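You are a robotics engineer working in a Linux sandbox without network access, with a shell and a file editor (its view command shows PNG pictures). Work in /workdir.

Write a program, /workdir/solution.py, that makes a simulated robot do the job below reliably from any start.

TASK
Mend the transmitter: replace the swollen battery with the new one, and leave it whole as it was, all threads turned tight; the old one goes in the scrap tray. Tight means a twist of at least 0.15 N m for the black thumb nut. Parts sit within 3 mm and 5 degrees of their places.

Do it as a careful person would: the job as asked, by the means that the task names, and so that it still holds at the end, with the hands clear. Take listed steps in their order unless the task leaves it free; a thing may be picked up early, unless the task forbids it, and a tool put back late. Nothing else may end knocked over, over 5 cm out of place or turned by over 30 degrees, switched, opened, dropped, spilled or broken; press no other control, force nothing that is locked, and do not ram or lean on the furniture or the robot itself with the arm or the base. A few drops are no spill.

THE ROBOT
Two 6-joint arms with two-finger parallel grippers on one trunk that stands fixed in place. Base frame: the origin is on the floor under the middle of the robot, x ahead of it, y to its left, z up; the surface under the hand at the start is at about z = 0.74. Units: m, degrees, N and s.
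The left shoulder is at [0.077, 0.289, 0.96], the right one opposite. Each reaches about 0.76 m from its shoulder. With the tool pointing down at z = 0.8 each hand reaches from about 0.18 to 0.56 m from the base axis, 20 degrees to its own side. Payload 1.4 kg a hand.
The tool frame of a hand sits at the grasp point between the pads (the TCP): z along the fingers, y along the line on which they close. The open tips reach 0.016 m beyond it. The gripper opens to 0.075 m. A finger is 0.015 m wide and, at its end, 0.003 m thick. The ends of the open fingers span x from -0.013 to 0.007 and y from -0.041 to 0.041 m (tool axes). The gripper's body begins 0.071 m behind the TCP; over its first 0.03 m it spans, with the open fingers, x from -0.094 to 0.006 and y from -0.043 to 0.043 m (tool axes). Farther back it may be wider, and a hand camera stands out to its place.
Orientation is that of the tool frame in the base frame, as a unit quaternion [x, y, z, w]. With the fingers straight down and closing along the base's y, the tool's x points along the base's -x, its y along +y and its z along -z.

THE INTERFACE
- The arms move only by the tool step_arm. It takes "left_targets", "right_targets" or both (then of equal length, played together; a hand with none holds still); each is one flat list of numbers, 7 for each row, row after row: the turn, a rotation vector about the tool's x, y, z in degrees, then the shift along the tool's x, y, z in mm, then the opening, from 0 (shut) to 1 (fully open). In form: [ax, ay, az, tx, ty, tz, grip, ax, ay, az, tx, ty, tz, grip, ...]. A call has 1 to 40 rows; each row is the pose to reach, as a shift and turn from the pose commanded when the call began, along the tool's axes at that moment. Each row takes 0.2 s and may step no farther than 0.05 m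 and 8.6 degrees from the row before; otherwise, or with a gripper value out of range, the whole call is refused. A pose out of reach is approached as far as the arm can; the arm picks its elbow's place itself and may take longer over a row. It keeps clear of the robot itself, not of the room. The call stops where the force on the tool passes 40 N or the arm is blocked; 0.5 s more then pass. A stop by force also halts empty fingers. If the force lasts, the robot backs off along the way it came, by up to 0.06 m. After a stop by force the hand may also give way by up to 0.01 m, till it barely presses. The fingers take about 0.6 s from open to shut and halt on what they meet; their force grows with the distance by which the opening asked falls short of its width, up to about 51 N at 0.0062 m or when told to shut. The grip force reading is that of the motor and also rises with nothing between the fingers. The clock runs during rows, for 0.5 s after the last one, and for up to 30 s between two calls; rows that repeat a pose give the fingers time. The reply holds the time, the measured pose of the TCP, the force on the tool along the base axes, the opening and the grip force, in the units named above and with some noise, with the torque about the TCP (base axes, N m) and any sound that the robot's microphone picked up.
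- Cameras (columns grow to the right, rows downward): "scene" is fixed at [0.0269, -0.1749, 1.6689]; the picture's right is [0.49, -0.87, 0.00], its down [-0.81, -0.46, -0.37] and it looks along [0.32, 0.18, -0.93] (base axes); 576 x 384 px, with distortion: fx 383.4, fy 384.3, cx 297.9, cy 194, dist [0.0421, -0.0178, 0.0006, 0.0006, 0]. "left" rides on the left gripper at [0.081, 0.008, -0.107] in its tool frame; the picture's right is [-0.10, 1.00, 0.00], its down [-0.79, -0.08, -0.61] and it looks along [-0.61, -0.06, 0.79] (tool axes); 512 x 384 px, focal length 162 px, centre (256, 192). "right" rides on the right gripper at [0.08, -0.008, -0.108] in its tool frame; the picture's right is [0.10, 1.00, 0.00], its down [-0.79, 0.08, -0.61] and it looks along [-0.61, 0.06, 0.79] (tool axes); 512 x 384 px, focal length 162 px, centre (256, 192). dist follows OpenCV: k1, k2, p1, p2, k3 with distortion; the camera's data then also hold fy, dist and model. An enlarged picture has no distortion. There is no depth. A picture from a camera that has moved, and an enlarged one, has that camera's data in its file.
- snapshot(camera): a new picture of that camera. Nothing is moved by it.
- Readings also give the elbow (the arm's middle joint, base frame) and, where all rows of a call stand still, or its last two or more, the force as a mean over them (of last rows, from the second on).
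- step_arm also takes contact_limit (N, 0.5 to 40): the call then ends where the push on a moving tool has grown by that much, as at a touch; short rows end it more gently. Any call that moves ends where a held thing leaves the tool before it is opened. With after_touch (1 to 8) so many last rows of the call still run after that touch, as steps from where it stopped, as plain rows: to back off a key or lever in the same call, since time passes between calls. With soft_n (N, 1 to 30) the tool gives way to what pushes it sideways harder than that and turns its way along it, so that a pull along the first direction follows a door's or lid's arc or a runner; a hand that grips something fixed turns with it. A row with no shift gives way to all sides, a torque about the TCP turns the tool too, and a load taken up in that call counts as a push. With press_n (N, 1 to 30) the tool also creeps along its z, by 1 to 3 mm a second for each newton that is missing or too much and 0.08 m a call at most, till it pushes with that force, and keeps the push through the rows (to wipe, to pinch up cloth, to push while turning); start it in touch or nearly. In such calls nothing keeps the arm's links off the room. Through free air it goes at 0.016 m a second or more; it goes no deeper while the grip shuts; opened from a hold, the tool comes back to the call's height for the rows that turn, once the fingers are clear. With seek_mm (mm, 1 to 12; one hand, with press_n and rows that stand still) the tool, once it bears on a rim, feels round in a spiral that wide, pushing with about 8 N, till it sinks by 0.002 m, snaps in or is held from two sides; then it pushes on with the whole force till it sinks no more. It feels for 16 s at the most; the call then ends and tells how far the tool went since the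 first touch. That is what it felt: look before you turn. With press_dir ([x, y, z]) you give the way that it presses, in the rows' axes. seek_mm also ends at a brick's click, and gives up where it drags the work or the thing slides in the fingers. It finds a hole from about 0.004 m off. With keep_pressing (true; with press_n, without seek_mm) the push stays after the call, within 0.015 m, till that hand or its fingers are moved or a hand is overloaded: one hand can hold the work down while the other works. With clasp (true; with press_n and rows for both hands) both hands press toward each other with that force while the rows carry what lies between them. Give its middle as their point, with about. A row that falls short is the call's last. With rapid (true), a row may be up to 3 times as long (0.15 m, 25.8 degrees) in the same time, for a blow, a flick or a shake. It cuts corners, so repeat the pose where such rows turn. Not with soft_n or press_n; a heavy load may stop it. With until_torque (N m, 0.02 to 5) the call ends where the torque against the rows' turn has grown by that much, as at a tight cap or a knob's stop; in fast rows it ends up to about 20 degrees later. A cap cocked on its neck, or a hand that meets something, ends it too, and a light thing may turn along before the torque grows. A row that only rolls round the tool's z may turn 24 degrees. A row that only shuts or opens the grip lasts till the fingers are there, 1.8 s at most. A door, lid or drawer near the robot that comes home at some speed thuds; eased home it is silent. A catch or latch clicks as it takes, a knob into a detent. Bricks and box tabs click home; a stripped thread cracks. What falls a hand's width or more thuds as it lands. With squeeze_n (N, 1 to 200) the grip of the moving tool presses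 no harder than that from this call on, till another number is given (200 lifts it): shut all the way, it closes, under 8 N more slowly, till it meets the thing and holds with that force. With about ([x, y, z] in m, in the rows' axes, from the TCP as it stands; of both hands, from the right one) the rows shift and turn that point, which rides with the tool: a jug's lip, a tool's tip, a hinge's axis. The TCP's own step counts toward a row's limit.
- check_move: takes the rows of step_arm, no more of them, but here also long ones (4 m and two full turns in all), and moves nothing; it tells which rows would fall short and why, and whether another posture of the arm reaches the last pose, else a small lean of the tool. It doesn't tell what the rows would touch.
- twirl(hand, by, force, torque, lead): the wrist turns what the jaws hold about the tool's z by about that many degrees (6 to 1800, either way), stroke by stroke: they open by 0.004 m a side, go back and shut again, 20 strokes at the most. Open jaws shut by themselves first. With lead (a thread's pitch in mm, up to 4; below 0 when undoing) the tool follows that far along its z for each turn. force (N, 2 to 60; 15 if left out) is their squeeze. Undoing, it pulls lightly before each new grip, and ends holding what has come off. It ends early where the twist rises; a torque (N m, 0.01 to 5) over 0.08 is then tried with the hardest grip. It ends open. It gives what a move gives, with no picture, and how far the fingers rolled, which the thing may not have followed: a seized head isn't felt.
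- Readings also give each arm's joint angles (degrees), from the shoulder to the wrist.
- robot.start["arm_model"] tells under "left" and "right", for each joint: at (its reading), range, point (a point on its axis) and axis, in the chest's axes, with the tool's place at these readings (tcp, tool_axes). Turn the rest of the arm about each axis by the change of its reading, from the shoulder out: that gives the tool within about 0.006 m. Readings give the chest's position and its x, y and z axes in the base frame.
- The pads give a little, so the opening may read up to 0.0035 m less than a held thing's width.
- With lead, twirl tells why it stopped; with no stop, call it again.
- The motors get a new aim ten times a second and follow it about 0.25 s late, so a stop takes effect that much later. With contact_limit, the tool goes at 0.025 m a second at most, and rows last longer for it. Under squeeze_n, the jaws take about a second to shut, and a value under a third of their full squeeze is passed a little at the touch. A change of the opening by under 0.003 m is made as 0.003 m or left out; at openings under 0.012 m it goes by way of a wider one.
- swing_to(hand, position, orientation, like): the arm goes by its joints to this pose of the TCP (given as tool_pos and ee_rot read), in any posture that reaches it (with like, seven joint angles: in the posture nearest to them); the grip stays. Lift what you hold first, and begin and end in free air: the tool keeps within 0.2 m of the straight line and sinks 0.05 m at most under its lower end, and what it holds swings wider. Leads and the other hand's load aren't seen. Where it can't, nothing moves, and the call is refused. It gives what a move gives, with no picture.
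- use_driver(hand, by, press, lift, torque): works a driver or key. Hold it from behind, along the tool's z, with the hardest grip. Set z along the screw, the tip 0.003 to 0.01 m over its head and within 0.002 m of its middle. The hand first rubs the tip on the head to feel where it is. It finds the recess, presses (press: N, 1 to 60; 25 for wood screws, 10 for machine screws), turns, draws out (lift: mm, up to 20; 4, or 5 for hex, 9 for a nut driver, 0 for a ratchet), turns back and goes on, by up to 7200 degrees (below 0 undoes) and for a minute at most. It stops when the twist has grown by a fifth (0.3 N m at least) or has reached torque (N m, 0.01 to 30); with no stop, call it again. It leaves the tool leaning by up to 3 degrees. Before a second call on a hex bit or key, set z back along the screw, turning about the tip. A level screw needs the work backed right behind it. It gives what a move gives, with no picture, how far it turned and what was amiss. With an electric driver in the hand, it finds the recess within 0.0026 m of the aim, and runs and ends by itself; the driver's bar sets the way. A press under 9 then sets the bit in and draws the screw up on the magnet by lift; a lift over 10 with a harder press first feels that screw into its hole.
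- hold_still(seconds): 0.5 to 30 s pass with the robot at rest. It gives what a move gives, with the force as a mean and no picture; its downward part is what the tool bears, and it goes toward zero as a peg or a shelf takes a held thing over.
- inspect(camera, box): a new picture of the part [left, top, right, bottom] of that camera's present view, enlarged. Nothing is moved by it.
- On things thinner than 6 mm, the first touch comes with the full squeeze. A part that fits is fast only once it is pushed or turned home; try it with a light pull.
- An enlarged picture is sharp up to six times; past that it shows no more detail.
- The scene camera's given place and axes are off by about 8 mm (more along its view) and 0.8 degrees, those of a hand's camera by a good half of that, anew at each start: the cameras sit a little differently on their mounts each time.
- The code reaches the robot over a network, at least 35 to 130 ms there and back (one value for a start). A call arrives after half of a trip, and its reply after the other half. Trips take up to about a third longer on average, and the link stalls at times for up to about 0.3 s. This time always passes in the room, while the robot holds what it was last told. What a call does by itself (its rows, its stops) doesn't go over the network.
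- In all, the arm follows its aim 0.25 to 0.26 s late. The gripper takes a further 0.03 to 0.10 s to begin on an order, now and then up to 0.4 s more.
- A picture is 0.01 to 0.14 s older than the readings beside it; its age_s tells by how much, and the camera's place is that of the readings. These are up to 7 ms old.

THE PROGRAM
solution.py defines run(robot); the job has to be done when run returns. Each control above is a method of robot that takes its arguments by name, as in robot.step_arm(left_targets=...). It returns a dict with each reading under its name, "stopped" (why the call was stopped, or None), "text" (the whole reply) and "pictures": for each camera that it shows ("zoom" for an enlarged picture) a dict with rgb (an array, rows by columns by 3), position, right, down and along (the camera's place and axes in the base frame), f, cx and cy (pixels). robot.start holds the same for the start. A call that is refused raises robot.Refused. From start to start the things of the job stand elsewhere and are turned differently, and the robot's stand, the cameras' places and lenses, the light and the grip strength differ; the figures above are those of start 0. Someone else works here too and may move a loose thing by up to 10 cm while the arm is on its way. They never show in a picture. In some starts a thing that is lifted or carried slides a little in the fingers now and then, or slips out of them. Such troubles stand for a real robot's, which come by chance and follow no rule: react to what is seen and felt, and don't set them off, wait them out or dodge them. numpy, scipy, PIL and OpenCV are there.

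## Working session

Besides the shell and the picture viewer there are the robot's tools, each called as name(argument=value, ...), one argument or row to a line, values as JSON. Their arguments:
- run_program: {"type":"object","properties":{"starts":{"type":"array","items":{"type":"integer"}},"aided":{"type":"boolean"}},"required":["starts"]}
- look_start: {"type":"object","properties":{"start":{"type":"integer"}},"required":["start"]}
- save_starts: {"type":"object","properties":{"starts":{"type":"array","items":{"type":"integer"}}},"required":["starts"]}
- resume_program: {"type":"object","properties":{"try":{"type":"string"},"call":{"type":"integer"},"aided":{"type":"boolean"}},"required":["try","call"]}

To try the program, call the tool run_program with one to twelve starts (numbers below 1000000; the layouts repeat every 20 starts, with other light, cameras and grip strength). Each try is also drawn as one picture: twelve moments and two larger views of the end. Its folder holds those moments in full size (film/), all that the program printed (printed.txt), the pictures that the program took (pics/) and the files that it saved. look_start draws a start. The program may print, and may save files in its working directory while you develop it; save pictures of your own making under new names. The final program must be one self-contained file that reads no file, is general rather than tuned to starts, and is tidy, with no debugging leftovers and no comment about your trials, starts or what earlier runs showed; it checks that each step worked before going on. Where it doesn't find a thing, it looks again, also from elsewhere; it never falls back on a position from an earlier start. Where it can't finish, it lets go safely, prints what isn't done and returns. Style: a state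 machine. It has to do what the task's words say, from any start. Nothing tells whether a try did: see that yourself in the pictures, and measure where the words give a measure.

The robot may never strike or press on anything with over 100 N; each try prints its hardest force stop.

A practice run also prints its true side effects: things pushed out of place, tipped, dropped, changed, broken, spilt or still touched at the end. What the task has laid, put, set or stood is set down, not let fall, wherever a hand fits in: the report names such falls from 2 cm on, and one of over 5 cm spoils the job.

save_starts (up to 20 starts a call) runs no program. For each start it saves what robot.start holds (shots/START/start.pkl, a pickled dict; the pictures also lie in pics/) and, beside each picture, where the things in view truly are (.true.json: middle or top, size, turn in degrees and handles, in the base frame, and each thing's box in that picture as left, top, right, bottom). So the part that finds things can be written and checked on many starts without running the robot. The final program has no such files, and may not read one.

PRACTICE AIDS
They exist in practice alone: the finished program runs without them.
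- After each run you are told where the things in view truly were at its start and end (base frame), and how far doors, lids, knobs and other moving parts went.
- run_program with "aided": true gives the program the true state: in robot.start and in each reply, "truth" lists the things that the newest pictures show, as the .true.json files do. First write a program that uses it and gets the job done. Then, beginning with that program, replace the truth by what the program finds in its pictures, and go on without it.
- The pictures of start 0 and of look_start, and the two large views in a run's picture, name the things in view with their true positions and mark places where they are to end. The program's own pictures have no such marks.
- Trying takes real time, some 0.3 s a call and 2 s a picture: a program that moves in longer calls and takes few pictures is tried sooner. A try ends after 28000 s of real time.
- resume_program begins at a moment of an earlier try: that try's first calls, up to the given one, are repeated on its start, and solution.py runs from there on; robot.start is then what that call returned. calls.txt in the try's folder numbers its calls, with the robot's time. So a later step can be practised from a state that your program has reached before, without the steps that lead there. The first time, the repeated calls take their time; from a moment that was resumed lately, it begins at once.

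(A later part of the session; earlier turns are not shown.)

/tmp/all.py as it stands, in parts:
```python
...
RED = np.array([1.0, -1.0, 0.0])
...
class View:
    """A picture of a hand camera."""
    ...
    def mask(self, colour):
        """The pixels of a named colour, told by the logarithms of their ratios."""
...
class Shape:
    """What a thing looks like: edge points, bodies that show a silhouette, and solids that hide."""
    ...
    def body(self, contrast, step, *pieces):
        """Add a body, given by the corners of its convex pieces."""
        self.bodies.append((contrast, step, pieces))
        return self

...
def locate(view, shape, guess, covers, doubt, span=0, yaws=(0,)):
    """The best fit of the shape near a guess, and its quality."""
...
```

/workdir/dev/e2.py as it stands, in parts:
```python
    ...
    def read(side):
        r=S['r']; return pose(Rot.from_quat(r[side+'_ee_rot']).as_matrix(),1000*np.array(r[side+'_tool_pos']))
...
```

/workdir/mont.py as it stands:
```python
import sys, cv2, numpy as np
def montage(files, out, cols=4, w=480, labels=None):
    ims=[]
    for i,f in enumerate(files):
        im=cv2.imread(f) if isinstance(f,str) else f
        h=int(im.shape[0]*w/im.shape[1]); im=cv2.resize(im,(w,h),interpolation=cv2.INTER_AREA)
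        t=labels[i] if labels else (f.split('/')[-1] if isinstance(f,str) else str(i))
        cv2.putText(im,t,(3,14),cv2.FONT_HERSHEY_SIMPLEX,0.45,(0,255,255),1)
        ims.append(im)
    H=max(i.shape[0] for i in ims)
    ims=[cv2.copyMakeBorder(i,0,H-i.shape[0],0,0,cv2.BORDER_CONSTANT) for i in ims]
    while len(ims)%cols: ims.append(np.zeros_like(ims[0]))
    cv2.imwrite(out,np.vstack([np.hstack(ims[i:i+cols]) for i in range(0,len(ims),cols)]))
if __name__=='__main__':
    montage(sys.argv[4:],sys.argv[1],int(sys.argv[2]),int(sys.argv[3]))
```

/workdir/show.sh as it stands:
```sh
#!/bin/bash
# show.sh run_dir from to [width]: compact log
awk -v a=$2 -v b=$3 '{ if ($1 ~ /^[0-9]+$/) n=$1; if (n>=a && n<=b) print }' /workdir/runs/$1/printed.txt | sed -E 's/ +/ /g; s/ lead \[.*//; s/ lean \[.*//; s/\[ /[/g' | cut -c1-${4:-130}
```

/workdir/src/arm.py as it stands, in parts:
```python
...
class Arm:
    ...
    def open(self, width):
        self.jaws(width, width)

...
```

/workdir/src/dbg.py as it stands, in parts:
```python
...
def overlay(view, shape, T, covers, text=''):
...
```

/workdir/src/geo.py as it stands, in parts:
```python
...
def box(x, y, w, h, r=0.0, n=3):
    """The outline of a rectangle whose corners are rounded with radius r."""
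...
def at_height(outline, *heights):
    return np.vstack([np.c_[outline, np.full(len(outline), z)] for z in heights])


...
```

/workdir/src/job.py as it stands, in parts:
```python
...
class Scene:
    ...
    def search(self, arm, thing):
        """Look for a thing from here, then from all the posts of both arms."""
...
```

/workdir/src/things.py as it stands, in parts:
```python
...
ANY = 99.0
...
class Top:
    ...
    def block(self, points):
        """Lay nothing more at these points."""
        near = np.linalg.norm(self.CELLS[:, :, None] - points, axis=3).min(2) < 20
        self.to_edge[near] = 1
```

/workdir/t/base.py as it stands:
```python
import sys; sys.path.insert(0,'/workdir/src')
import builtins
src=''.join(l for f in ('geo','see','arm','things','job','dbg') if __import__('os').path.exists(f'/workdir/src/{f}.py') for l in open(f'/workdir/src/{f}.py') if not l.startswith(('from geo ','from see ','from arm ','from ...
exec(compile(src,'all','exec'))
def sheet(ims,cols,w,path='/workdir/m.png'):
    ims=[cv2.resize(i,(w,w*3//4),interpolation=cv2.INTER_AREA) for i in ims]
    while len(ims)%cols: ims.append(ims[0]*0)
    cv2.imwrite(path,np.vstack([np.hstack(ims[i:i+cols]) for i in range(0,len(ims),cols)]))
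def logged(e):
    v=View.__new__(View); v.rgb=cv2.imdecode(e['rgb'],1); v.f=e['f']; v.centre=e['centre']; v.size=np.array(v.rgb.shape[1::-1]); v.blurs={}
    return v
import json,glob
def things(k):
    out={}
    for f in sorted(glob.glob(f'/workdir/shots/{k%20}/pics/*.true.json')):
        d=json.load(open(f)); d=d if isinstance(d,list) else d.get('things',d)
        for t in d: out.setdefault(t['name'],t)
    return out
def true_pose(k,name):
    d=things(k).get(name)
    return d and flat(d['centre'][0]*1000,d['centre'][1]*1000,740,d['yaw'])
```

View /workdir/m.png

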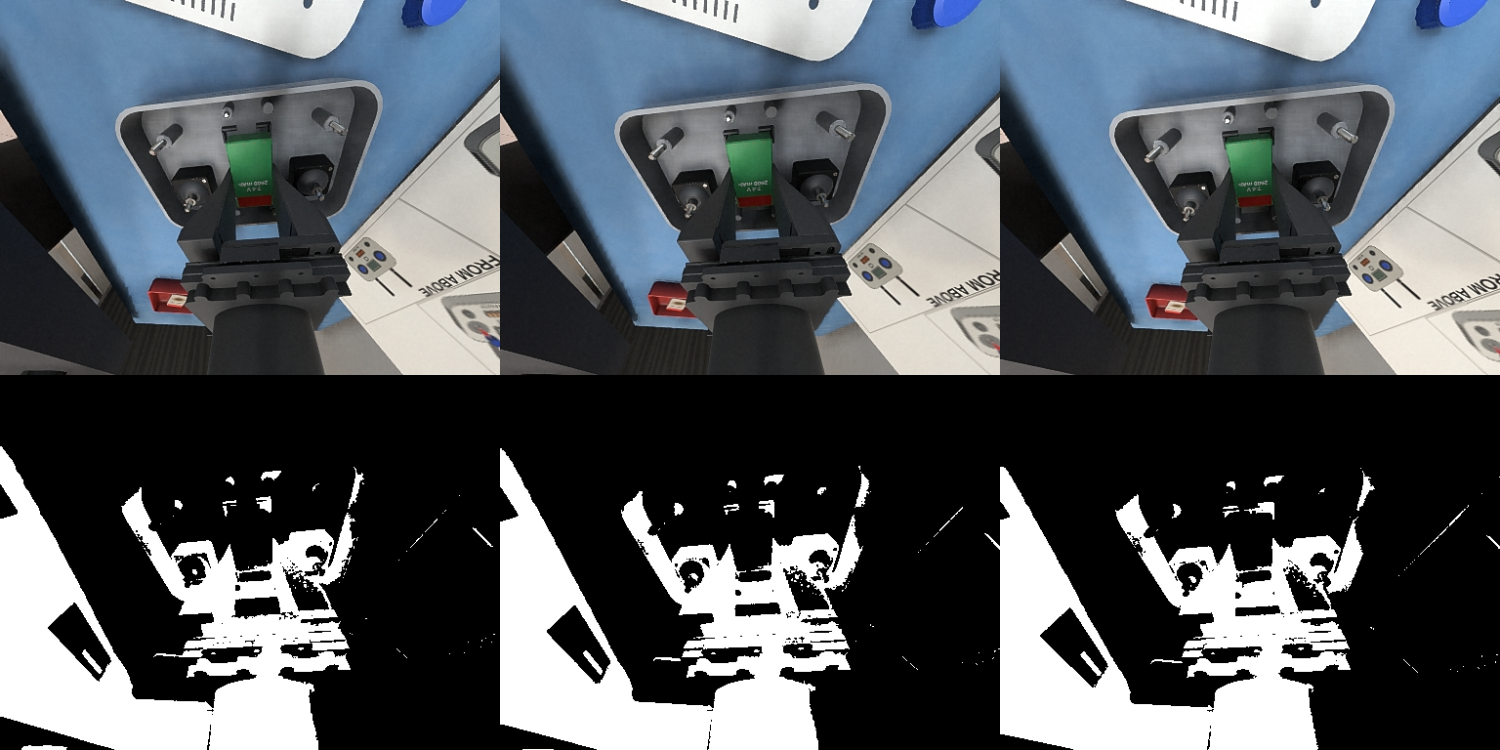

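```bash
cd /workdir && cat > /tmp/b.py <<'E'
exec(open('/workdir/t/base.py').read())
import glob,os
fs=[f'/workdir/runs/027_start3/pics/{n}_left.png' for n in (588,591,593)]
ims=[]
def V(f):
    v=View.__new__(View); v.rgb=cv2.imread(f)[...,::-1].copy(); v.f=162; v.centre=np.array([255.5,191.5]); v.size=np.array([512,384]); v.blurs={}; return v
for f in fs: ims.append(V(f).rgb[...,::-1]); 
for f in fs: ims.append(np.dstack([V(f).mask('black').astype(np.uint8)*255]*3))
sheet(ims,3,500)
E
python3 /tmp/b.py; cp runs/027_start3/map_0040.png /tmp/map.png
```

```text
(no output)
```

View /workdir/m.png

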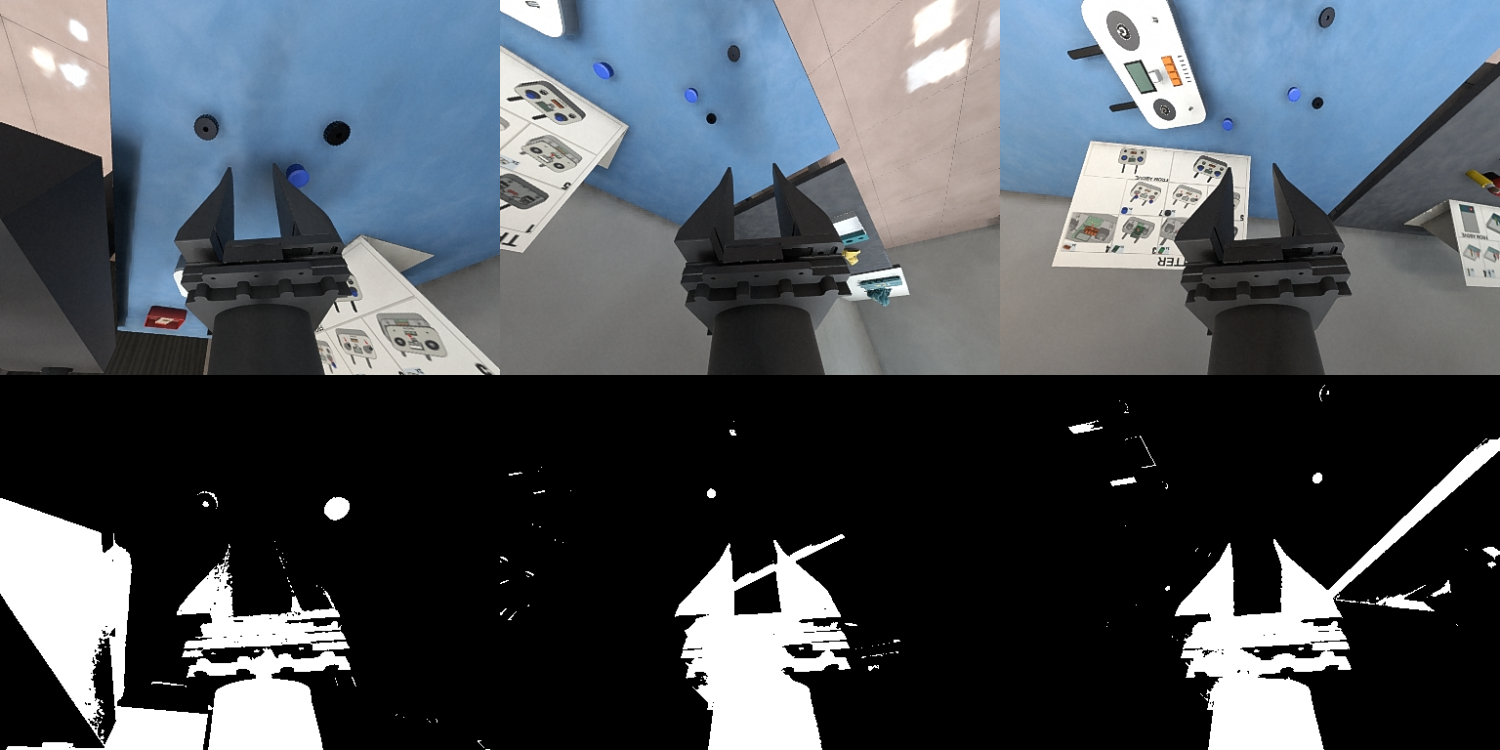

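View /tmp/map.png

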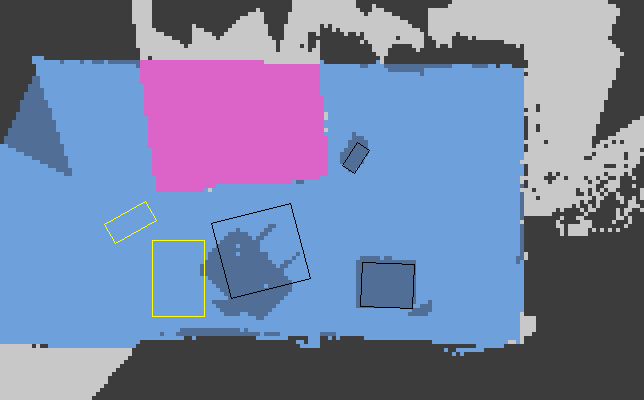

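```bash
cd /workdir && for d in runs/027*; do echo "--- $d"; grep -E "^[a-z_]+: |##" $d/printed.txt | grep -v -E "heard: (pop|snap)'\]" | cut -c1-200 | sed -E 's/ +/ /g' | head -8; grep twists $d/printed.txt | awk '{print}' | python3 -c "
import sys,re
for l in sys.stdin:
    t=eval(l[l.index('['):l.index(']')+1])
    if sum(t[-2:])/2>=0.27: print('   ',l.split()[2],t[-6:],l.split()[-1])
"; done
```

```text
--- runs/027_start10
    0.94 [0.16, 0.15, 0.24, 0.25, 0.25, 0.3] 20.80
    3.62 [0.06, 0.05, 0.19, 0.22, 0.27, 0.34] 20.80
--- runs/027_start11
    0.59 [0.05, 0.09, 0.2, 0.19, 0.28, 0.37] 20.80
    -13.91 [0.16, 0.19, 0.15, 0.21, 0.25, 0.36] 20.80
--- runs/027_start12
    -14.20 [0.2, 0.22, 0.21, 0.26, 0.27, 0.31] 20.90
    -18.80 [0.07, 0.13, 0.1, 0.2, 0.23, 0.31] 20.60
--- runs/027_start15
 380 ## step_arm ["right hand out of reach, approached as far as the arm can: row 2 (row 2: the arm would meet the robot's body; short by 0.005 m and 1.0 degrees)"]
 384 ## step_arm ["right hand out of reach, approached as far as the arm can: row 3 (row 3: the arm would meet the robot's body; short by 0.033 m and 6.0 degrees)"]
 388 ## step_arm ["right hand out of reach, approached as far as the arm can: row 2 (row 2: the arm would meet the robot's body; short by 0.022 m and 4.0 degrees)"]
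    -13.21 [0.13, 0.17, 0.21, 0.2, 0.29, 0.3] 20.90
    -40.81 [0.09, 0.19, 0.25, 0.26, 0.22, 0.33] 20.90
--- runs/027_start16
    -21.17 [0.1, 0.07, 0.19, 0.18, 0.27, 0.32] 20.60
    -27.71 [0.14, 0.17, 0.21, 0.24, 0.28, 0.29] 20.90
--- runs/027_start17
    -18.03 [0.04, 0.09, 0.18, 0.19, 0.28, 0.28] 20.80
    -37.41 [0.24, 0.18, 0.12, 0.05, 0.24, 0.33] 20.50
--- runs/027_start2
    -28.23 [0.01, -0.06, 0.07, 0.22, 0.24, 0.32] 20.90
    -33.46 [0.05, 0.09, 0.22, 0.25, 0.23, 0.36] 20.90
--- runs/027_start3
set_down: something lies under the swollen battery
approach: the thumb nut is nowhere to be seen
approach: the thumb nut is nowhere to be seen
approach: the thumb nut is nowhere to be seen
--- runs/027_start4
    -26.12 [0.19, 0.2, 0.26, 0.16, 0.29, 0.33] 20.70
    -27.46 [0.1, 0.16, 0.18, 0.19, 0.29, 0.36] 20.70
--- runs/027_start5
    -27.47 [-0.01, 0.08, 0.1, 0.08, 0.33, 0.26] 20.80
    -7.86 [0.11, 0.12, 0.17, 0.19, 0.24, 0.31] 20.60
--- runs/027_start7
    -29.63 [0.11, 0.17, 0.17, 0.18, 0.25, 0.3] 20.80
    -18.06 [0.03, 0.14, 0.17, 0.17, 0.25, 0.38] 20.80
--- runs/027_start9
    -0.01 [0.09, 0.23, 0.2, 0.22, 0.27, 0.3] 20.90
    -6.99 [0.06, 0.05, 0.08, 0.19, 0.31, 0.25] 20.70
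```

```bash
cd /workdir && for d in runs/027*; do echo "--- $d"; python3 - $d <<'E'
import sys,re
L=open(sys.argv[1]+'/printed.txt').read().split('\n')
cur=None;out=[];n=0;al=0
for l in L:
    m=re.search(r'== (\w+) t=\d+ cpu=\d+ (.*)',l)
    if m:
        if cur: out.append(f'{cur}:{n}/{al}'); cur=None
        if m[1]=='insert': cur=m[2].split()[1 if 'batt' not in m[2] else 0]; n=0; al=0
    if ' dipped' in l: n+=1
    if ' align ' in l: al+=1
print(' '.join(out))
print('  ground',[l.split()[-1] for l in L if ' ground ' in l])
print('  pad',[re.sub(' +',' ',l[l.index('fit key pad')+12:][:45]) for l in L if 'fit key pad' in l], 'trayq',[l.split('q=')[1][:4] for l in L if 'fit scrap' in l][-3:])
E
done
```

```text
--- runs/027_start10
new:1/7 board:1/6 plate:1/3 nut:1/4 nut:2/7 knob:1/3 knob:1/3
  ground ['2.55', '2.73', '-1.59', '-2.55', '-0.75', '-0.67', '-7.22', '0.41']
  pad ['q=0.88 d [-0.4 -0.1 -0.7] [-0. -0. -0.1] at'] trayq ['0.94', '0.96', '0.90']
--- runs/027_start11
new:1/6 board:1/5 plate:1/10 nut:1/4 nut:1/14 knob:1/3 knob:1/4
  ground ['2.81', '2.18', '0.66', '2.65', '1.86', '0.17', '2.15', '-7.92']
  pad ['q=0.60 d [-0.6 0.6 -0. ] [-0. 0. 0.3] at'] trayq ['0.87', '0.88', '1.00']
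--- runs/027_start12
new:1/10 board:1/5 plate:1/8 nut:1/4 nut:1/7 knob:1/4 knob:1/5
  ground ['3.82', '1.52', '-0.71', '0.71', '1.33', '-0.34', '5.33', '1.54']
  pad ['q=0.91 d [ 0.2 0.1 -0.8] [ 0. 0. -0.4] at'] trayq ['0.94', '0.99', '0.83']
--- runs/027_start15
new:2/10 board:1/10 plate:1/8 nut:1/9 nut:1/6 knob:1/10 knob:1/10
  ground ['0.77', '-4.43', '-5.00', '-8.18', '-7.42', '-4.28', '-5.81']
  pad ['q=0.90 d [-0.7 0. -0.4] [-0. 0. 0.2] at'] trayq ['0.80', '0.83', '0.92']
--- runs/027_start16
new:1/4 board:1/7 plate:1/7 nut:1/11 nut:1/7 knob:1/7 knob:1/4
  ground ['1.90', '3.78', '4.35', '-0.62', '0.90', '1.36', '-6.34', '0.27']
  pad ['q=0.92 d [-0.4 0.2 -1.5] [-0. -0. -0.] at [3'] trayq ['1.00', '0.82', '0.70']
--- runs/027_start17
new:1/7 board:1/3 plate:1/10 nut:1/4 nut:1/12 knob:1/13 knob:1/6
  ground ['2.91', '3.69', '3.04', '1.22', '1.37', '0.18', '4.38']
  pad ['q=0.89 d [-0.4 0.7 -0.4] [-0. 0. 0.3] at'] trayq ['0.93', '0.86', '0.82']
--- runs/027_start2
new:1/9 board:1/7 plate:1/4 nut:3/24 nut:1/4 knob:1/5 knob:1/4
  ground ['2.73', '3.91', '1.04', '3.17', '2.21', '2.15', '2.70', '-2.86']
  pad ['q=0.92 d [-0.6 0.1 -0.5] [-0. 0. -0.3] at'] trayq ['0.97', '0.92', '0.82']
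--- runs/027_start3
new:1/8 board:1/7 plate:1/9
  ground ['1.94', '0.38', '-3.03', '-1.18', '-2.50', '1.35', '10.82', '3.50', '-1.84', '1.54']
  pad ['q=0.92 d [ 0. 0.1 -0.8] [ 0. -0. 0.4] at'] trayq ['0.60', '0.92', '0.92']
--- runs/027_start4
new:1/5 board:1/11 plate:1/6 nut:1/12 nut:1/5 knob:1/11 knob:1/8
  ground ['1.78', '1.95', '-0.06', '0.18', '0.17', '-0.18', '2.25', '-4.37', '1.08']
  pad ['q=0.60 d [ 0.7 0.3 -0.5] [ 0. -0.1 0. ] at'] trayq ['0.79', '0.80', '0.87']
--- runs/027_start5
new:1/3 board:1/7 plate:1/3 nut:1/4 nut:1/8 knob:1/6 knob:1/13
  ground ['2.25', '0.76', '-1.86', '-0.18', '-1.00', '-0.76', '4.56', '3.04']
  pad ['q=0.58 d [-0.1 0.4 -0.3] [-0. -0. 0.3] at'] trayq ['0.79', '0.91', '0.78']
--- runs/027_start7
new:1/4 board:1/11 plate:1/6 nut:1/12 nut:1/11 knob:1/4 knob:1/5
  ground ['2.56', '4.08', '-1.43', '0.39', '1.92', '-0.22', '6.32', '-0.89']
  pad ['q=0.92 d [-0. 0.2 -1. ] [-0. 0. 0.2] at'] trayq ['0.85', '0.89', '0.85']
--- runs/027_start9
new:1/2 board:1/14 plate:1/12 nut:1/8 nut:1/4 knob:1/4 knob:1/7
  ground ['1.05', '0.71', '-0.52', '-1.94', '-0.19', '-1.55', '-5.09']
  pad ['q=0.96 d [-0.5 -0.1 -0.7] [-0. 0. 0.3] at'] trayq ['0.88', '0.94', '0.93']
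```

```bash
cd /workdir && ./show.sh 027_start15 372 458 135 | grep -v truth | head -90;  ./show.sh 027_start3 318 327 150; python3 mont.py m.png 3 480 runs/027_start3/fit_0321_*.jpg runs/027_start3/fit_0324_*.jpg $(ls runs/027_start16/fit_*tray* | tail -1) $(ls runs/027_start{4,5,11}/fit_*keypad*)
```

```text
 372 . r t483 [339.2 57.7 769.6 y-176.4 t23.4] F [0.9 -0.3 0.8] Mz 0.02 w35.3
 373 fit new battery q=0.82 d [0. 0.1 -0. ] [-0. -0. 0.] at [349.1 58.3 748.6 y-86.4 t0.3]
 374 fit track q=0.87 d [0.4 -0.1 -0.3] [-0.1 -0. 0.1] at [348.5 58.4 739.7 y-86.2 t0.1]
 374 dipped [0.1 0.6 3.8 y-0.3 t0.3] [-4.3 -4.3 -4. -4. ]
 376 . r t484 [339.6 57.4 767.5 y-176.3 t23.8] F [-0.9 -1.5 -0.1] Mz -0.05 w35.3
 377 . r t485 [338.4 58.1 767.0 y-176.2 t23.7] F [1. 0.7 2.4] Mz 0.04 w35.3
 378 fit track q=0.87 d [-0.6 -0.8 0.1] [-0. -0.1 0.1] at [347.6 58.9 740.1 y-86.1 t0.1]
 378 sunk [0.1 0.8 0.9 y-0.1 t0.2]
 379 == press t=485 cpu=16 new battery seat
 380 ## step_arm ["right hand out of reach, approached as far as the arm can: row 2 (row 2: the arm would meet the robot's body; short 
 380 . r t486 [334.3 59.1 764.1 y-175.8 t23.0] F [0.5 0.5 14.9] Mz 0.02 w35.3
 382 . r t488 [337.9 59.0 767.0 y-176.1 t23.9] F [0.1 -1.1 0.1] Mz -0.01 w35.3
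 384 ## step_arm ["right hand out of reach, approached as far as the arm can: row 3 (row 3: the arm would meet the robot's body; short 
 384 . r t489 [335.0 58.8 764.1 y-175.9 t23.1] F [0.4 0.2 15. ] Mz -0.01 w35.3
 386 . r t491 [338.3 58.7 766.8 y-176.1 t23.9] F [0.6 0.8 0.3] Mz -0.03 w35.3
 388 ## step_arm ["right hand out of reach, approached as far as the arm can: row 2 (row 2: the arm would meet the robot's body; short 
 388 . r t492 [334.5 58.9 764.0 y-175.9 t23.1] F [0.3 -0.3 13.4] Mz 0.05 w35.3
 390 . r t494 [337.8 59.1 766.8 y-176.1 t23.9] F [0.3 0.1 2.5] Mz 0.03 w35.3
 391 == release t=494 cpu=16 new battery seat
 392 . r t495 [337.7 59.0 766.7 y-176.1 t23.8] F [0.7 0.2 0.6] Mz 0.01 w52.6
 393 . r t496 [325.9 59.5 796.3 y-176.5 t24.1] F [1.4 1.6 -1. ] Mz 0.04 w52.6
 394 fit transmitter q=0.93 d [-0.9 -0.4 0.7] [0.1 0.1 0. ] at [347.2 59.8 740.7 y-86.1 t0.1]
 395 fit new battery q=0.84 d [-0.1 -0.2 0.3] [-0.1 0.1 0.1] at [347.0 59.8 746.3 y-86.0 t0.2]
 395 seating new battery [-0.1 -0.2 1.3] [-0.1 0.1 0.1]
 395 == plan t=496 cpu=16 new battery seat
 395 == approach t=496 cpu=16 new battery seat
 396 . r t502 [267.5 -396.6 960.8 y155.1 t10.4] F [0. -0.1 -1.1] Mz -0.03 w52.6
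 397 . l t507 [346.9 69.5 823.1 y94.1 t10.0] F [0.1 0.7 0.4] Mz 0.02 w0.0
 398 fit transmitter q=0.62 d [30.8 -14.2 -4.1] [-6.9 3.6 -2. ] at [335.1 28.0 735.9 y-88.3 t7.8]
 398 == plan t=507 cpu=17 new battery seat
 398 == approach t=507 cpu=17 new battery seat
 399 . l t510 [340.9 31.6 823.2 y121.9 t10.2] F [0.3 -0.6 0.5] Mz -0.04 w0.0
 400 fit transmitter q=0.99 d [3.6 2. 6.6] [6.3 -5.8 3. ] at [347.9 19.5 746.6 y-85.4 t8.5]
 400 == push t=510 cpu=17 new battery seat
 401 . l t512 [338.0 30.3 789.2 y124.7 t10.2] F [1.6 -0.9 0.6] Mz -0.03 w0.0
 402 fit transmitter q=0.98 d [1.7 0.5 3.6] [0. -0.5 -0. ] at [339.7 25.1 743.6 y-85.2 t0.5]
 403 . l t513 [338.0 29.6 787.5 y124.9 t10.1] F [0.9 -1. -0.4] Mz -0.06 w0.0
 404 . l t514 [338.2 28.9 785.2 y124.8 t10.4] F [0.3 -0.5 1.6] Mz 0.01 w0.0
 405 . l t515 [335.9 30.9 780.6 y124.9 t10.1] F [-1.2 1.6 1.7] Mz -0.06 w0.0
 406 . l t516 [335.9 30.9 780.3 y124.9 t10.1] F [0.3 -0.5 4.1] Mz -0.01 w0.0
 406 == press t=516 cpu=17 new battery seat
 407 . l t517 [334.2 32.2 776.6 y124.9 t9.8] F [2.1 -2.1 17.2] Mz -0.03 w0.0
 408 . l t518 [335.7 31.6 779.7 y124.8 t10.1] F [2.4 -2.6 6.6] Mz -0.01 w0.0
 410 . l t519 [330.7 34.0 774.1 y124.9 t9.2] F [1.2 -2.3 22.4] Mz 0.02 w0.0
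 411 . l t520 [335.8 32.3 779.4 y125.0 t10.2] F [1.1 -0.7 7.7] Mz 0.01 w0.0
 413 . l t521 [329.7 34.8 772.0 y124.9 t9.0] F [1.2 -1.9 26.2] Mz -0.01 w0.0
 414 . l t522 [335.6 32.1 779.2 y125.0 t10.2] F [1.6 -1.6 6.5] Mz -0.04 w0.0
 415 == release t=522 cpu=17 new battery seat
 416 . l t524 [334.8 36.5 809.8 y125.1 t10.5] F [-1. -0.9 -1. ] Mz 0.02 w0.0
 417 fit transmitter q=0.99 d [-2.5 1.7 0. ] [-0.1 -0. 0.3] at [341.1 28.1 740.0 y-84.9 t0.1]
 418 fit new battery q=0.80 d [-0. -0.6 0.2] [0.1 0.1 0.1] at [340.6 28.1 746.2 y-84.8 t0.1]
 418 seating new battery [-0. -0.6 1.2] [0.1 0.1 0.1]
 418 == plan t=524 cpu=17 new battery seat
 418 == approach t=524 cpu=17 new battery seat
 419 . l t526 [340.1 36.9 822.6 y94.8 t10.1] F [-0.8 -0.6 1.2] Mz 0.03 w0.0
 420 fit transmitter q=0.97 d [0.1 -1.8 -0.8] [-0.1 0.2 -0.3] at [339.4 27.9 739.2 y-85.2 t0.3]
 420 == push t=526 cpu=17 new battery seat
 421 . l t528 [339.7 33.1 787.7 y94.6 t10.0] F [0.5 0.1 1.2] Mz -0.02 w0.0
 422 fit transmitter q=0.98 d [1. -1.2 -0.5] [0.1 0.2 0. ] at [338.6 26.5 739.5 y-85.2 t0.2]
 423 . l t529 [338.4 31.5 786.8 y94.7 t10.3] F [0.3 -0.9 0.7] Mz -0.03 w0.0
 424 . l t530 [336.2 33.3 781.9 y94.7 t10.2] F [-1.1 1.7 1.8] Mz -0.01 w0.0
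 425 . l t531 [335.9 33.8 780.6 y94.7 t10.1] F [1.4 -0.9 5.6] Mz 0.02 w0.0
 426 . l t532 [336.0 33.9 780.1 y94.7 t10.1] F [0.8 -0.1 7.2] Mz -0.04 w0.0
 426 == press t=532 cpu=17 new battery seat
 427 . l t533 [334.3 34.1 777.7 y94.8 t10.1] F [1.2 -1.4 17.5] Mz -0.01 w0.0
 428 . l t534 [335.9 34.1 780.2 y94.8 t10.0] F [-0.4 -0.6 7.2] Mz -0.02 w0.0
 430 . l t535 [331.6 35.5 775.3 y94.9 t9.8] F [0.8 -1.5 22. ] Mz -0.01 w0.0
 431 . l t536 [336.4 35.0 779.8 y94.9 t10.0] F [0. 0. 9.1] Mz 0.03 w0.0
 433 . l t538 [329.6 36.8 771.9 y95.0 t9.5] F [0.4 -2.9 26.7] Mz 0.0 w0.0
 434 . l t538 [336.7 35.2 779.6 y94.9 t10.0] F [0. -0.6 9.7] Mz 0.03 w0.0
 435 == release t=538 cpu=17 new battery seat
 436 . l t540 [337.7 39.4 810.7 y94.7 t10.2] F [0.3 -0.7 0.1] Mz 0.01 w0.0
 437 fit transmitter q=0.98 d [-2.3 2.4 1.2] [-0. -0. 0.2] at [340.7 28.8 741.2 y-85.0 t0.0]
 438 fit new battery q=0.85 d [0.1 -0.7 0.3] [0.3 -0.3 -0.2] at [340.1 28.6 746.3 y-85.2 t0.5]
 438 seating new battery [0.1 -0.7 1.3] [0.3 -0.3 -0.2]
 438 == plan t=540 cpu=18 new battery seat
 438 == approach t=540 cpu=18 new battery seat
 439 . l t542 [338.9 40.1 821.6 y95.1 t9.9] F [0.4 -1.3 0.2] Mz -0.02 w0.0
 440 fit transmitter q=0.98 d [-0.3 -0.1 -1.1] [-0. 0. 0.1] at [340.6 29.2 738.9 y-84.9 t0.0]
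 440 == push t=542 cpu=18 new battery seat
 441 . l t543 [339.0 34.2 787.9 y95.1 t9.9] F [0.2 -0.2 1.2] Mz -0.01 w0.0
 442 fit transmitter q=0.98 d [2.5 -2. -0. ] [0.1 -0. -0.3] at [338.9 26.5 740.0 y-85.3 t0.1]
 443 . l t545 [337.5 32.6 786.3 y95.0 t9.9] F [0.5 1.5 1.2] Mz -0.04 w0.0
 444 . l t546 [338.1 30.9 788.7 y94.7 t10.3] F [0.9 -0.2 -0.2] Mz -0.01 w0.0
 445 . l t547 [338.3 30.0 786.6 y94.6 t10.5] F [0.6 1.6 1.3] Mz 0.02 w0.0
 446 . l t548 [337.8 30.8 782.6 y94.6 t10.2] F [0.7 -0.1 1.2] Mz -0.01 w0.0
 447 . l t548 [337.4 30.7 781.8 y94.5 t10.2] F [-0.3 1.3 3.1] Mz 0.01 w0.0
 447 == press t=548 cpu=18 new battery seat
 448 . l t550 [335.9 31.5 777.8 y94.4 t9.9] F [0. -1.4 15.3] Mz 0.03 w0.0
 449 . l t550 [337.0 31.0 780.7 y94.4 t10.1] F [0.2 0.1 5.4] Mz 0.02 w0.0
 318 fit transmitter q=0.92 d [-3.7 0.2 3.2] [-0.1 1.1 -0.1] at [356.3 196.0 743.2 y-161.2 t1.1]
 318 == carry t=448 cpu=14 swollen battery tray
 319 . l t455 [284.1 -161.6 792.9 y15.3 t0.1] F [-0.5 0.3 -0.7] Mz 0.02 w35.6
 320 fit swollen battery q=0.80 d [0. 0.4 -0.3] [0.5 0.1 0.1] at [280.1 -162.7 777.1 y105.2 t0.7]
 321 fit scrap tray q=0.92 d [-29.7 12.8 7.6] [-0.3 1.7 0.5] at [268.6 -192.7 747.6 y88.0 t1.8]
 321 == carry t=455 cpu=14 swollen battery tray
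 322 . l t458 [270.8 -192.5 794.5 y0.1 t0.7] F [0.1 0.3 -0.2] Mz 0.0 w35.6
 323 fit swollen battery q=0.93 d [0. -0.1 0.1] [-0.2 -0.1 -0.1] at [266.9 -192.5 778.8 y89.9 t0.2]
 324 fit scrap tray q=0.60 d [4.4 4.8 -0. ] [-0. 0. -0.3] at [264.0 -188.1 740.0 y87.7 t0.0]
 324 == set_down t=458 cpu=15 swollen battery tray
 325 . l t460 [267.0 -188.5 770.8 y0.2 t0.4] F [0.3 -1.2 5.4] Mz -0.07 w35.6
 326 . l t460 [267.1 -188.7 770.5 y0.2 t0.5] F [0.4 -1.9 6.7] Mz -0.08 w35.6
 326 ground 10.82
set_down: something lies under the swollen battery
 326 == recover t=460 cpu=15 swollen battery tray
 327 . l t463 [267.0 -185.5 836.6 y0.2 t0.7] F [0.3 -1.1 -2.5] Mz -0.01 w35.6
 327 == carry t=463 cpu=15 swollen battery table
```

View /workdir/m.png

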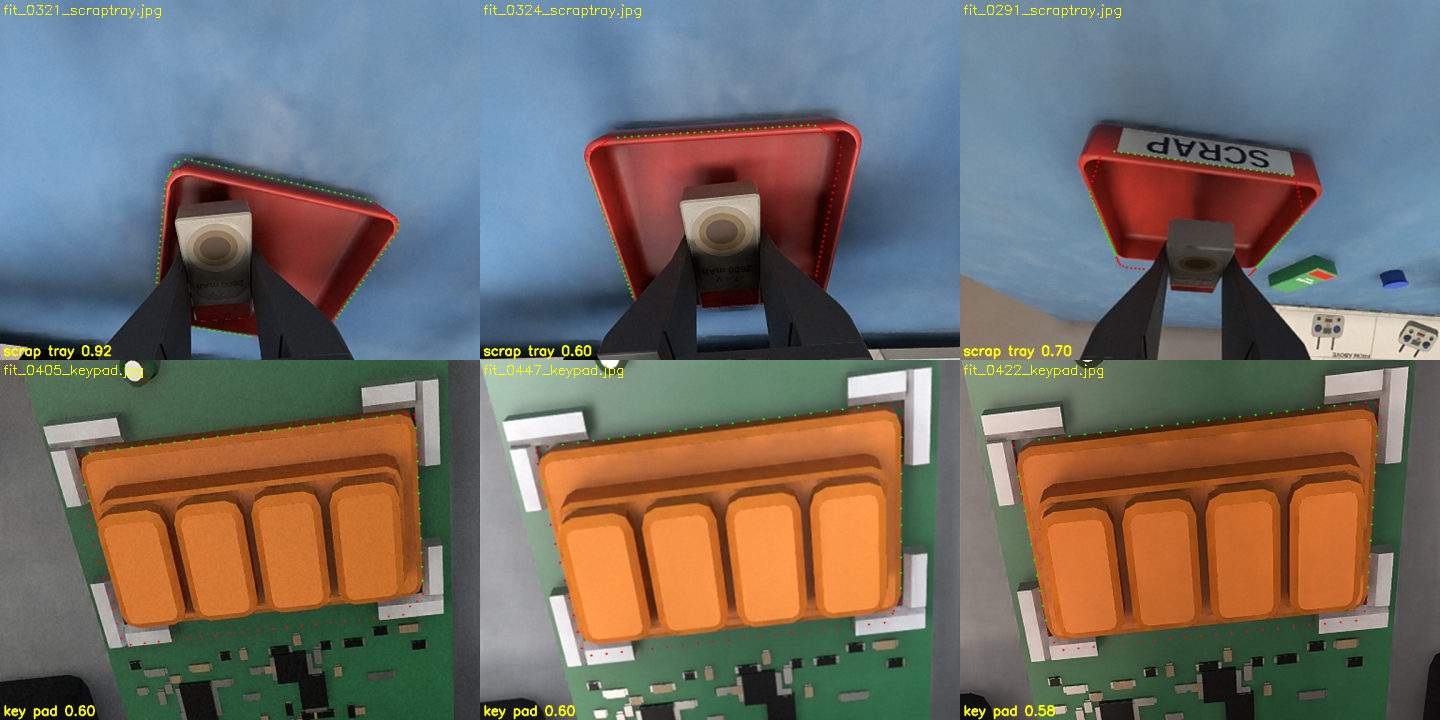

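```bash
cd /workdir && grep -n "heard" runs/027_start15/printed.txt | cut -c1-100; for d in runs/027*; do echo $d; awk '/== insert.*new battery/{f=1} /== approach.*screen board seat/{f=0} f' $d/printed.txt | grep -E 'truth|heard|== press' | tail -4 | sed -E 's/ +/ /g; s/truth green new battery//; s/truth new battery//' | cut -c1-110; done; ./show.sh 027_start15 450 460 135
```

```text
41:  37  ## step_arm ['heard: pop']
76:  62  ## step_arm ['heard: pop']
394: 293  ## step_arm ['heard: pop']
606: 454  ## step_arm ['heard: snap']
1242: 908  ## step_arm ['heard: snap']
1336: 975  ## step_arm ['heard: snap']
runs/027_start10
 373 == press t=484 cpu=20 new battery seat
  [361. 115. 755.] yaw -37.0 tilt 0 rel [-0.3 -0.3 15. ]
 377 ## step_arm ['heard: snap']
  [361. 115. 754.] yaw -37.0 tilt 0 rel [-0.3 -0.3 14. ]
runs/027_start11
  [434. 158. 755.] yaw -95.0 tilt 1 rel [-0. -0.7 15. ]
 357 == press t=523 cpu=18 new battery seat
 358 ## step_arm ['heard: snap']
  [434. 158. 754.] yaw -95.0 tilt 0 rel [-0. -0.7 14. ]
runs/027_start12
 370 == press t=499 cpu=18 new battery seat
  [355. 216. 755.] yaw -113.0 tilt 0 rel [-0.1 -0.6 15. ]
 374 ## step_arm ['heard: snap']
  [356. 216. 754.] yaw -113.0 tilt 0 rel [-0.5 0.3 14. ]
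runs/027_start15
  [347. 45. 755.] yaw -88.0 tilt 4 rel [-0.3 0.5 15. ]
  [347. 45. 755.] yaw -88.0 tilt 2 rel [-0.3 0.5 15. ]
 454 ## step_arm ['heard: snap']
  [347. 45. 754.] yaw -88.0 tilt 0 rel [-0.3 0.5 14. ]
runs/027_start16
 359 == press t=491 cpu=17 new battery seat
  [384. 167. 755.] yaw -52.0 tilt 0 rel [ 0.3 0.5 15. ]
 363 ## step_arm ['heard: snap']
  [384. 167. 754.] yaw -52.0 tilt 0 rel [ 0.3 0.5 14. ]
runs/027_start17
 333 == press t=438 cpu=12 new battery seat
  [364. 306. 755.] yaw -92.0 tilt 0 rel [ 0.3 0.5 15. ]
 337 ## step_arm ['heard: snap']
  [364. 307. 754.] yaw -92.0 tilt 0 rel [-0.7 0.5 14. ]
runs/027_start2
  [381. 305. 755.] yaw -115.0 tilt 0 rel [-1.5 0.4 15. ]
 361 == press t=482 cpu=16 new battery seat
 362 ## step_arm ['heard: snap']
  [380. 305. 754.] yaw -115.0 tilt 0 rel [-1. -0.5 14. ]
runs/027_start3
 424 == press t=572 cpu=19 new battery seat
  [355. 204. 755.] yaw -159.0 tilt 0 rel [-0.4 0.2 15. ]
 428 ## step_arm ['heard: snap']
  [355. 204. 754.] yaw -159.0 tilt 0 rel [-0.8 -0.8 14. ]
runs/027_start4
  [465. 156. 755.] yaw -129.0 tilt 0 rel [-0.4 -0.1 15. ]
 387 == press t=536 cpu=17 new battery seat
 388 ## step_arm ['heard: snap']
  [465. 155. 754.] yaw -129.0 tilt 0 rel [ 0.4 0.5 14. ]
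runs/027_start5
 366 == press t=510 cpu=15 new battery seat
  [483. 283. 755.] yaw -132.0 tilt 0 rel [ 0.2 -0. 15. ]
 370 ## step_arm ['heard: snap']
  [484. 283. 754.] yaw -132.0 tilt 0 rel [-0.5 0.7 14. ]
runs/027_start7
  [413. 322. 755.] yaw -118.0 tilt 1 rel [-0.4 -0.1 15. ]
 358 == press t=495 cpu=17 new battery seat
 359 ## step_arm ['heard: snap']
  [413. 322. 754.] yaw -118.0 tilt 0 rel [-0.4 -0.1 14. ]
runs/027_start9
 363 == press t=538 cpu=16 new battery seat
  [383. 101. 755.] yaw -111.0 tilt 0 rel [ 0.8 -0.8 15. ]
 367 ## step_arm ['heard: snap']
  [384. 101. 754.] yaw -111.0 tilt 0 rel [ 0.4 0.2 14. ]
 451 . l t552 [331.7 32.0 775.7 y94.2 t9.6] F [0.5 -1.1 20.4] Mz 0.01 w0.0
 452 . l t553 [336.5 30.6 780.5 y94.2 t10.0] F [-1. 1.1 5.7] Mz -0.02 w0.0
 truth new battery [347. 45. 755.] yaw -88.0 tilt 2 rel [-0.3 0.5 15. ]
 454 ## step_arm ['heard: snap']
 454 . l t554 [331.1 32.2 773.7 y94.3 t9.6] F [1.6 -1.9 24.6] Mz 0.01 w0.0
 455 . l t555 [336.6 29.7 779.5 y94.3 t10.0] F [0.6 0.1 9.7] Mz -0.01 w0.0
 truth new battery [347. 45. 754.] yaw -88.0 tilt 0 rel [-0.3 0.5 14. ]
 456 == release t=555 cpu=18 new battery seat
 457 . l t556 [337.1 34.1 809.6 y94.2 t10.0] F [0.2 0.6 -0.1] Mz 0.03 w0.0
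 457 == plan t=556 cpu=18 new battery seat
 457 plan screen board seat 13.12 left [-0.0 28.0 20.0 y-90.0 t0.0] seat
 457 == approach t=556 cpu=18 screen board seat
 458 . l t561 [368.1 378.6 802.6 y179.9 t0.2] F [-0.4 -1.1 0.2] Mz -0.03 w57.6
 459 fit screen board q=0.98 d [-2.4 -1.1 -5.6] [-1.2 1.1 0.1] at [337.6 381.3 734.4 y-90.0 t1.6]
 459 == pick t=561 cpu=18 screen board seat
 460 . l t563 [367.2 378.3 780.9 y179.8 t0.4] F [-0.2 0. 1.1] Mz -0.04 w57.6
```

```bash
cd /workdir && cat src/geo.py | sed -n 1,112p | grep -E '^def |"""' ; cat t/sub.py; cat > t/t20.py <<'E'
exec(open('/workdir/t/base.py').read())
import glob
from multiprocessing import Pool
E=[e|{'run':d} for d in sorted(glob.glob('/workdir/runs/02[47]_*')) if __import__('os').path.exists(d+'/log.pkl') for e in pickle.load(open(d+'/log.pkl','rb')) if e['name']=='scrap tray' and e['call']>100]
print(len(E))
opts={'red1.5':(RED,1.5,1),'red8':(RED,8,1.5),'gb8':(np.array([0,1,-1.]),8,1.5),'mix8':(np.array([0.3,0.9,-1.1]),8,1.5),'mix2':(np.array([0.45,0.55,-1.]),8,1.5),'rb':(np.array([.6,0,-.6]),8,1.5)}
def f(e):
    v=logged(e); out=[]
    for c,dz,dt in opts.values():
        sh=Shape().body(c,4,at_height(box(0,0,130,110,8),0,28))
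        T,q=locate(v,sh,e['guess'],e['covers'],(ANY,ANY,dz,dt,dt,ANY),30,(0,-6,6))
        W=e['tool']@e['mount']@T
        out.append((q,*W[:3,3]))
    return out
with Pool(8) as p: R=np.array(p.map(f,E))
np.set_printoptions(precision=2)
print(list(opts)); print(R[:,:,0].mean(0), R[:,:,0].min(0))
for e,r in zip(E,R):
    if r[:,0].min()<0.8 or np.ptp(r[:,1:3],axis=0).max()>5: print(e['run'][-11:],e['call'],r[:,0],np.linalg.norm(r[:,1:3]-r[r[:,0].argmax(),1:3],axis=1).round(),(r[:,3]-740).round())
E
nproc; OMP_NUM_THREADS=1 python3 t/t20.py
```

```text
"""Swap the battery of the transmitter.
"""
    """A step did not work."""
def pose(R=None, p=(0, 0, 0)):
def inv(T):
def turn(vector):
def turn_of(T):
def flat(x, y, z, yaw=0.0):
    """A level pose, or a stack of them where the arguments are arrays."""
def raised(T, height):
def yaw_of(T):
def tilt_of(T):
def gap(A, B):
    """The distance of two poses along the table."""
def apply(T, points):
def line(start, goal, step):
    """Poses from start to goal, at most step apart."""
def box(x, y, w, h, r=0.0, n=3):
    """The outline of a rectangle whose corners are rounded with radius r."""
def disc(x, y, r, n=24):
def at_height(outline, *heights):
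def solid(points):
    """The bounding planes of a convex body."""
def hidden(planes, eye, points):
    """Whether the solid lies between the eye and each point."""
def sub(f, a, b, n=1):
    s = open(f).read()
    assert s.count(a) >= 1, (f, a)
    assert n == 0 or s.count(a) == n, (f, a, s.count(a))
    open(f, 'w').write(s.replace(a, b))
G, S, A, J, T, D = ('/workdir/src/%s.py' % n for n in ('geo', 'see', 'arm', 'job', 'things', 'dbg'))
2
25
['red1.5', 'red8', 'gb8', 'mix8', 'mix2', 'rb']
[0.85 0.87 0.77 0.83 0.85 0.84] [0.53 0.64 0.46 0.65 0.49 0.53]
/024_start0 274 [0.87 0.93 0.7  0.76 0.92 0.92] [7. 0. 1. 0. 0. 0.] [-12.  -3.  -3.  -3.  -3.  -3.]
/024_start1 290 [0.82 0.8  0.78 0.7  0.72 0.78] [ 0.  2. 13.  1.  1.  1.] [-10.  -9.   7. -12. -12. -12.]
/024_start1 313 [0.53 0.64 0.47 0.74 0.49 0.53] [ 9. 10.  1.  0.  8. 10.] [-16. -19.   7.   7. -12. -19.]
024_start14 291 [0.8  0.86 0.75 0.85 0.85 0.85] [0. 0. 2. 0. 0. 0.] [1. 1. 1. 1. 1. 1.]
024_start19 320 [0.74 0.73 0.66 0.84 0.75 0.72] [1. 1. 2. 0. 0. 1.] [-7. -7. -7. -7. -7. -7.]
027_start10 299 [0.9  0.9  0.72 0.8  0.91 0.9 ] [0. 0. 1. 0. 0. 0.] [-8. -8. -9. -9. -9. -8.]
027_start16 291 [0.7  0.69 0.69 0.69 0.7  0.69] [ 0.  0. 19.  0.  0.  0.] [-8. -8. -8. -8. -8. -8.]
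027_start17 285 [0.82 0.82 0.7  0.88 0.84 0.81] [1. 1. 0. 0. 0. 1.] [3. 3. 2. 2. 2. 2.]
/027_start3 321 [0.92 0.9  0.63 0.68 0.71 0.7 ] [0. 0. 1. 5. 5. 5.] [8. 8. 8. 5. 5. 5.]
/027_start3 324 [0.6  0.97 0.67 0.65 0.74 0.66] [ 7.  0.  0. 11.  3. 11.] [-0. 10.  9. -8.  9. -8.]
/027_start3 348 [0.92 0.93 0.7  0.82 0.91 0.92] [0. 0. 1. 0. 0. 0.] [-1. -1. -2. -1. -1. -1.]
/027_start3 351 [0.92 0.94 0.73 0.83 0.89 0.9 ] [0. 0. 0. 0. 0. 0.] [-1. -2. -3. -2. -2. -2.]
/027_start5 308 [0.78 0.78 0.75 0.8  0.78 0.78] [0. 0. 1. 0. 0. 0.] [2. 2. 2. 2. 2. 2.]
/027_start7 297 [0.85 0.84 0.46 0.79 0.83 0.86] [1. 1. 3. 0. 0. 0.] [3. 3. 3. 3. 3. 3.]
/027_start9 319 [0.93 0.93 0.77 0.84 0.92 0.92] [0. 0. 0. 1. 0. 0.] [-7. -7. -8. -8. -8. -8.]
```

```bash
cd /workdir && python3 - <<'E'
s=open('t/t20.py').read()
s=s.replace(s[s.index("opts="):s.index("def f(e)")],"opts={'red8':(RED,8,0),'b90':(RED,8,90),'b104':(RED,8,104)}\n")
s=s.replace("0,28))\n","0,28))\n        if dt: sh.block(box(0,0,dt,114),-2,4)\n").replace("dz,dt,dt,ANY","dz,1.5,1.5,ANY").replace("out.append((q,*W[:3,3]))","out.append((q,*W[:3,3])); im=overlay(v,sh,T,e['covers'],f\"{e['run'][-8:]} {q:.2f}\")").replace("return out\n","cv2.imwrite(f\"/tmp/tr_{e['run'][-11:].strip('/')}_{e['call']}.jpg\",im); return out\n").replace('Pool(8)','Pool(2)')
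open('t/t20.py','w').write(s)
E
OMP_NUM_THREADS=1 python3 t/t20.py; python3 mont.py m.png 3 480 /tmp/tr_024_start1_290.jpg /tmp/tr_024_start1_313.jpg /tmp/tr_027_start16_291.jpg /tmp/tr_024_start19_320.jpg /tmp/tr_027_start10_299.jpg /tmp/tr_027_start5_308.jpg
```

```text
25
['red8', 'b90', 'b104']
[0.87 0.89 0.9 ] [0.64 0.57 0.59]
/024_start1 313 [0.64 0.57 0.59] [0. 0. 3.] [-19. -21. -17.]
024_start19 320 [0.73 0.89 0.94] [1. 0. 0.] [-7. -7. -7.]
027_start16 291 [0.69 0.89 0.92] [18.  0.  0.] [-8. -7. -7.]
/027_start3 324 [0.97 0.68 0.71] [ 0.  9. 10.] [10. -8. -9.]
/027_start5 308 [0.78 0.78 0.78] [0. 0. 0.] [2. 2. 2.]
```

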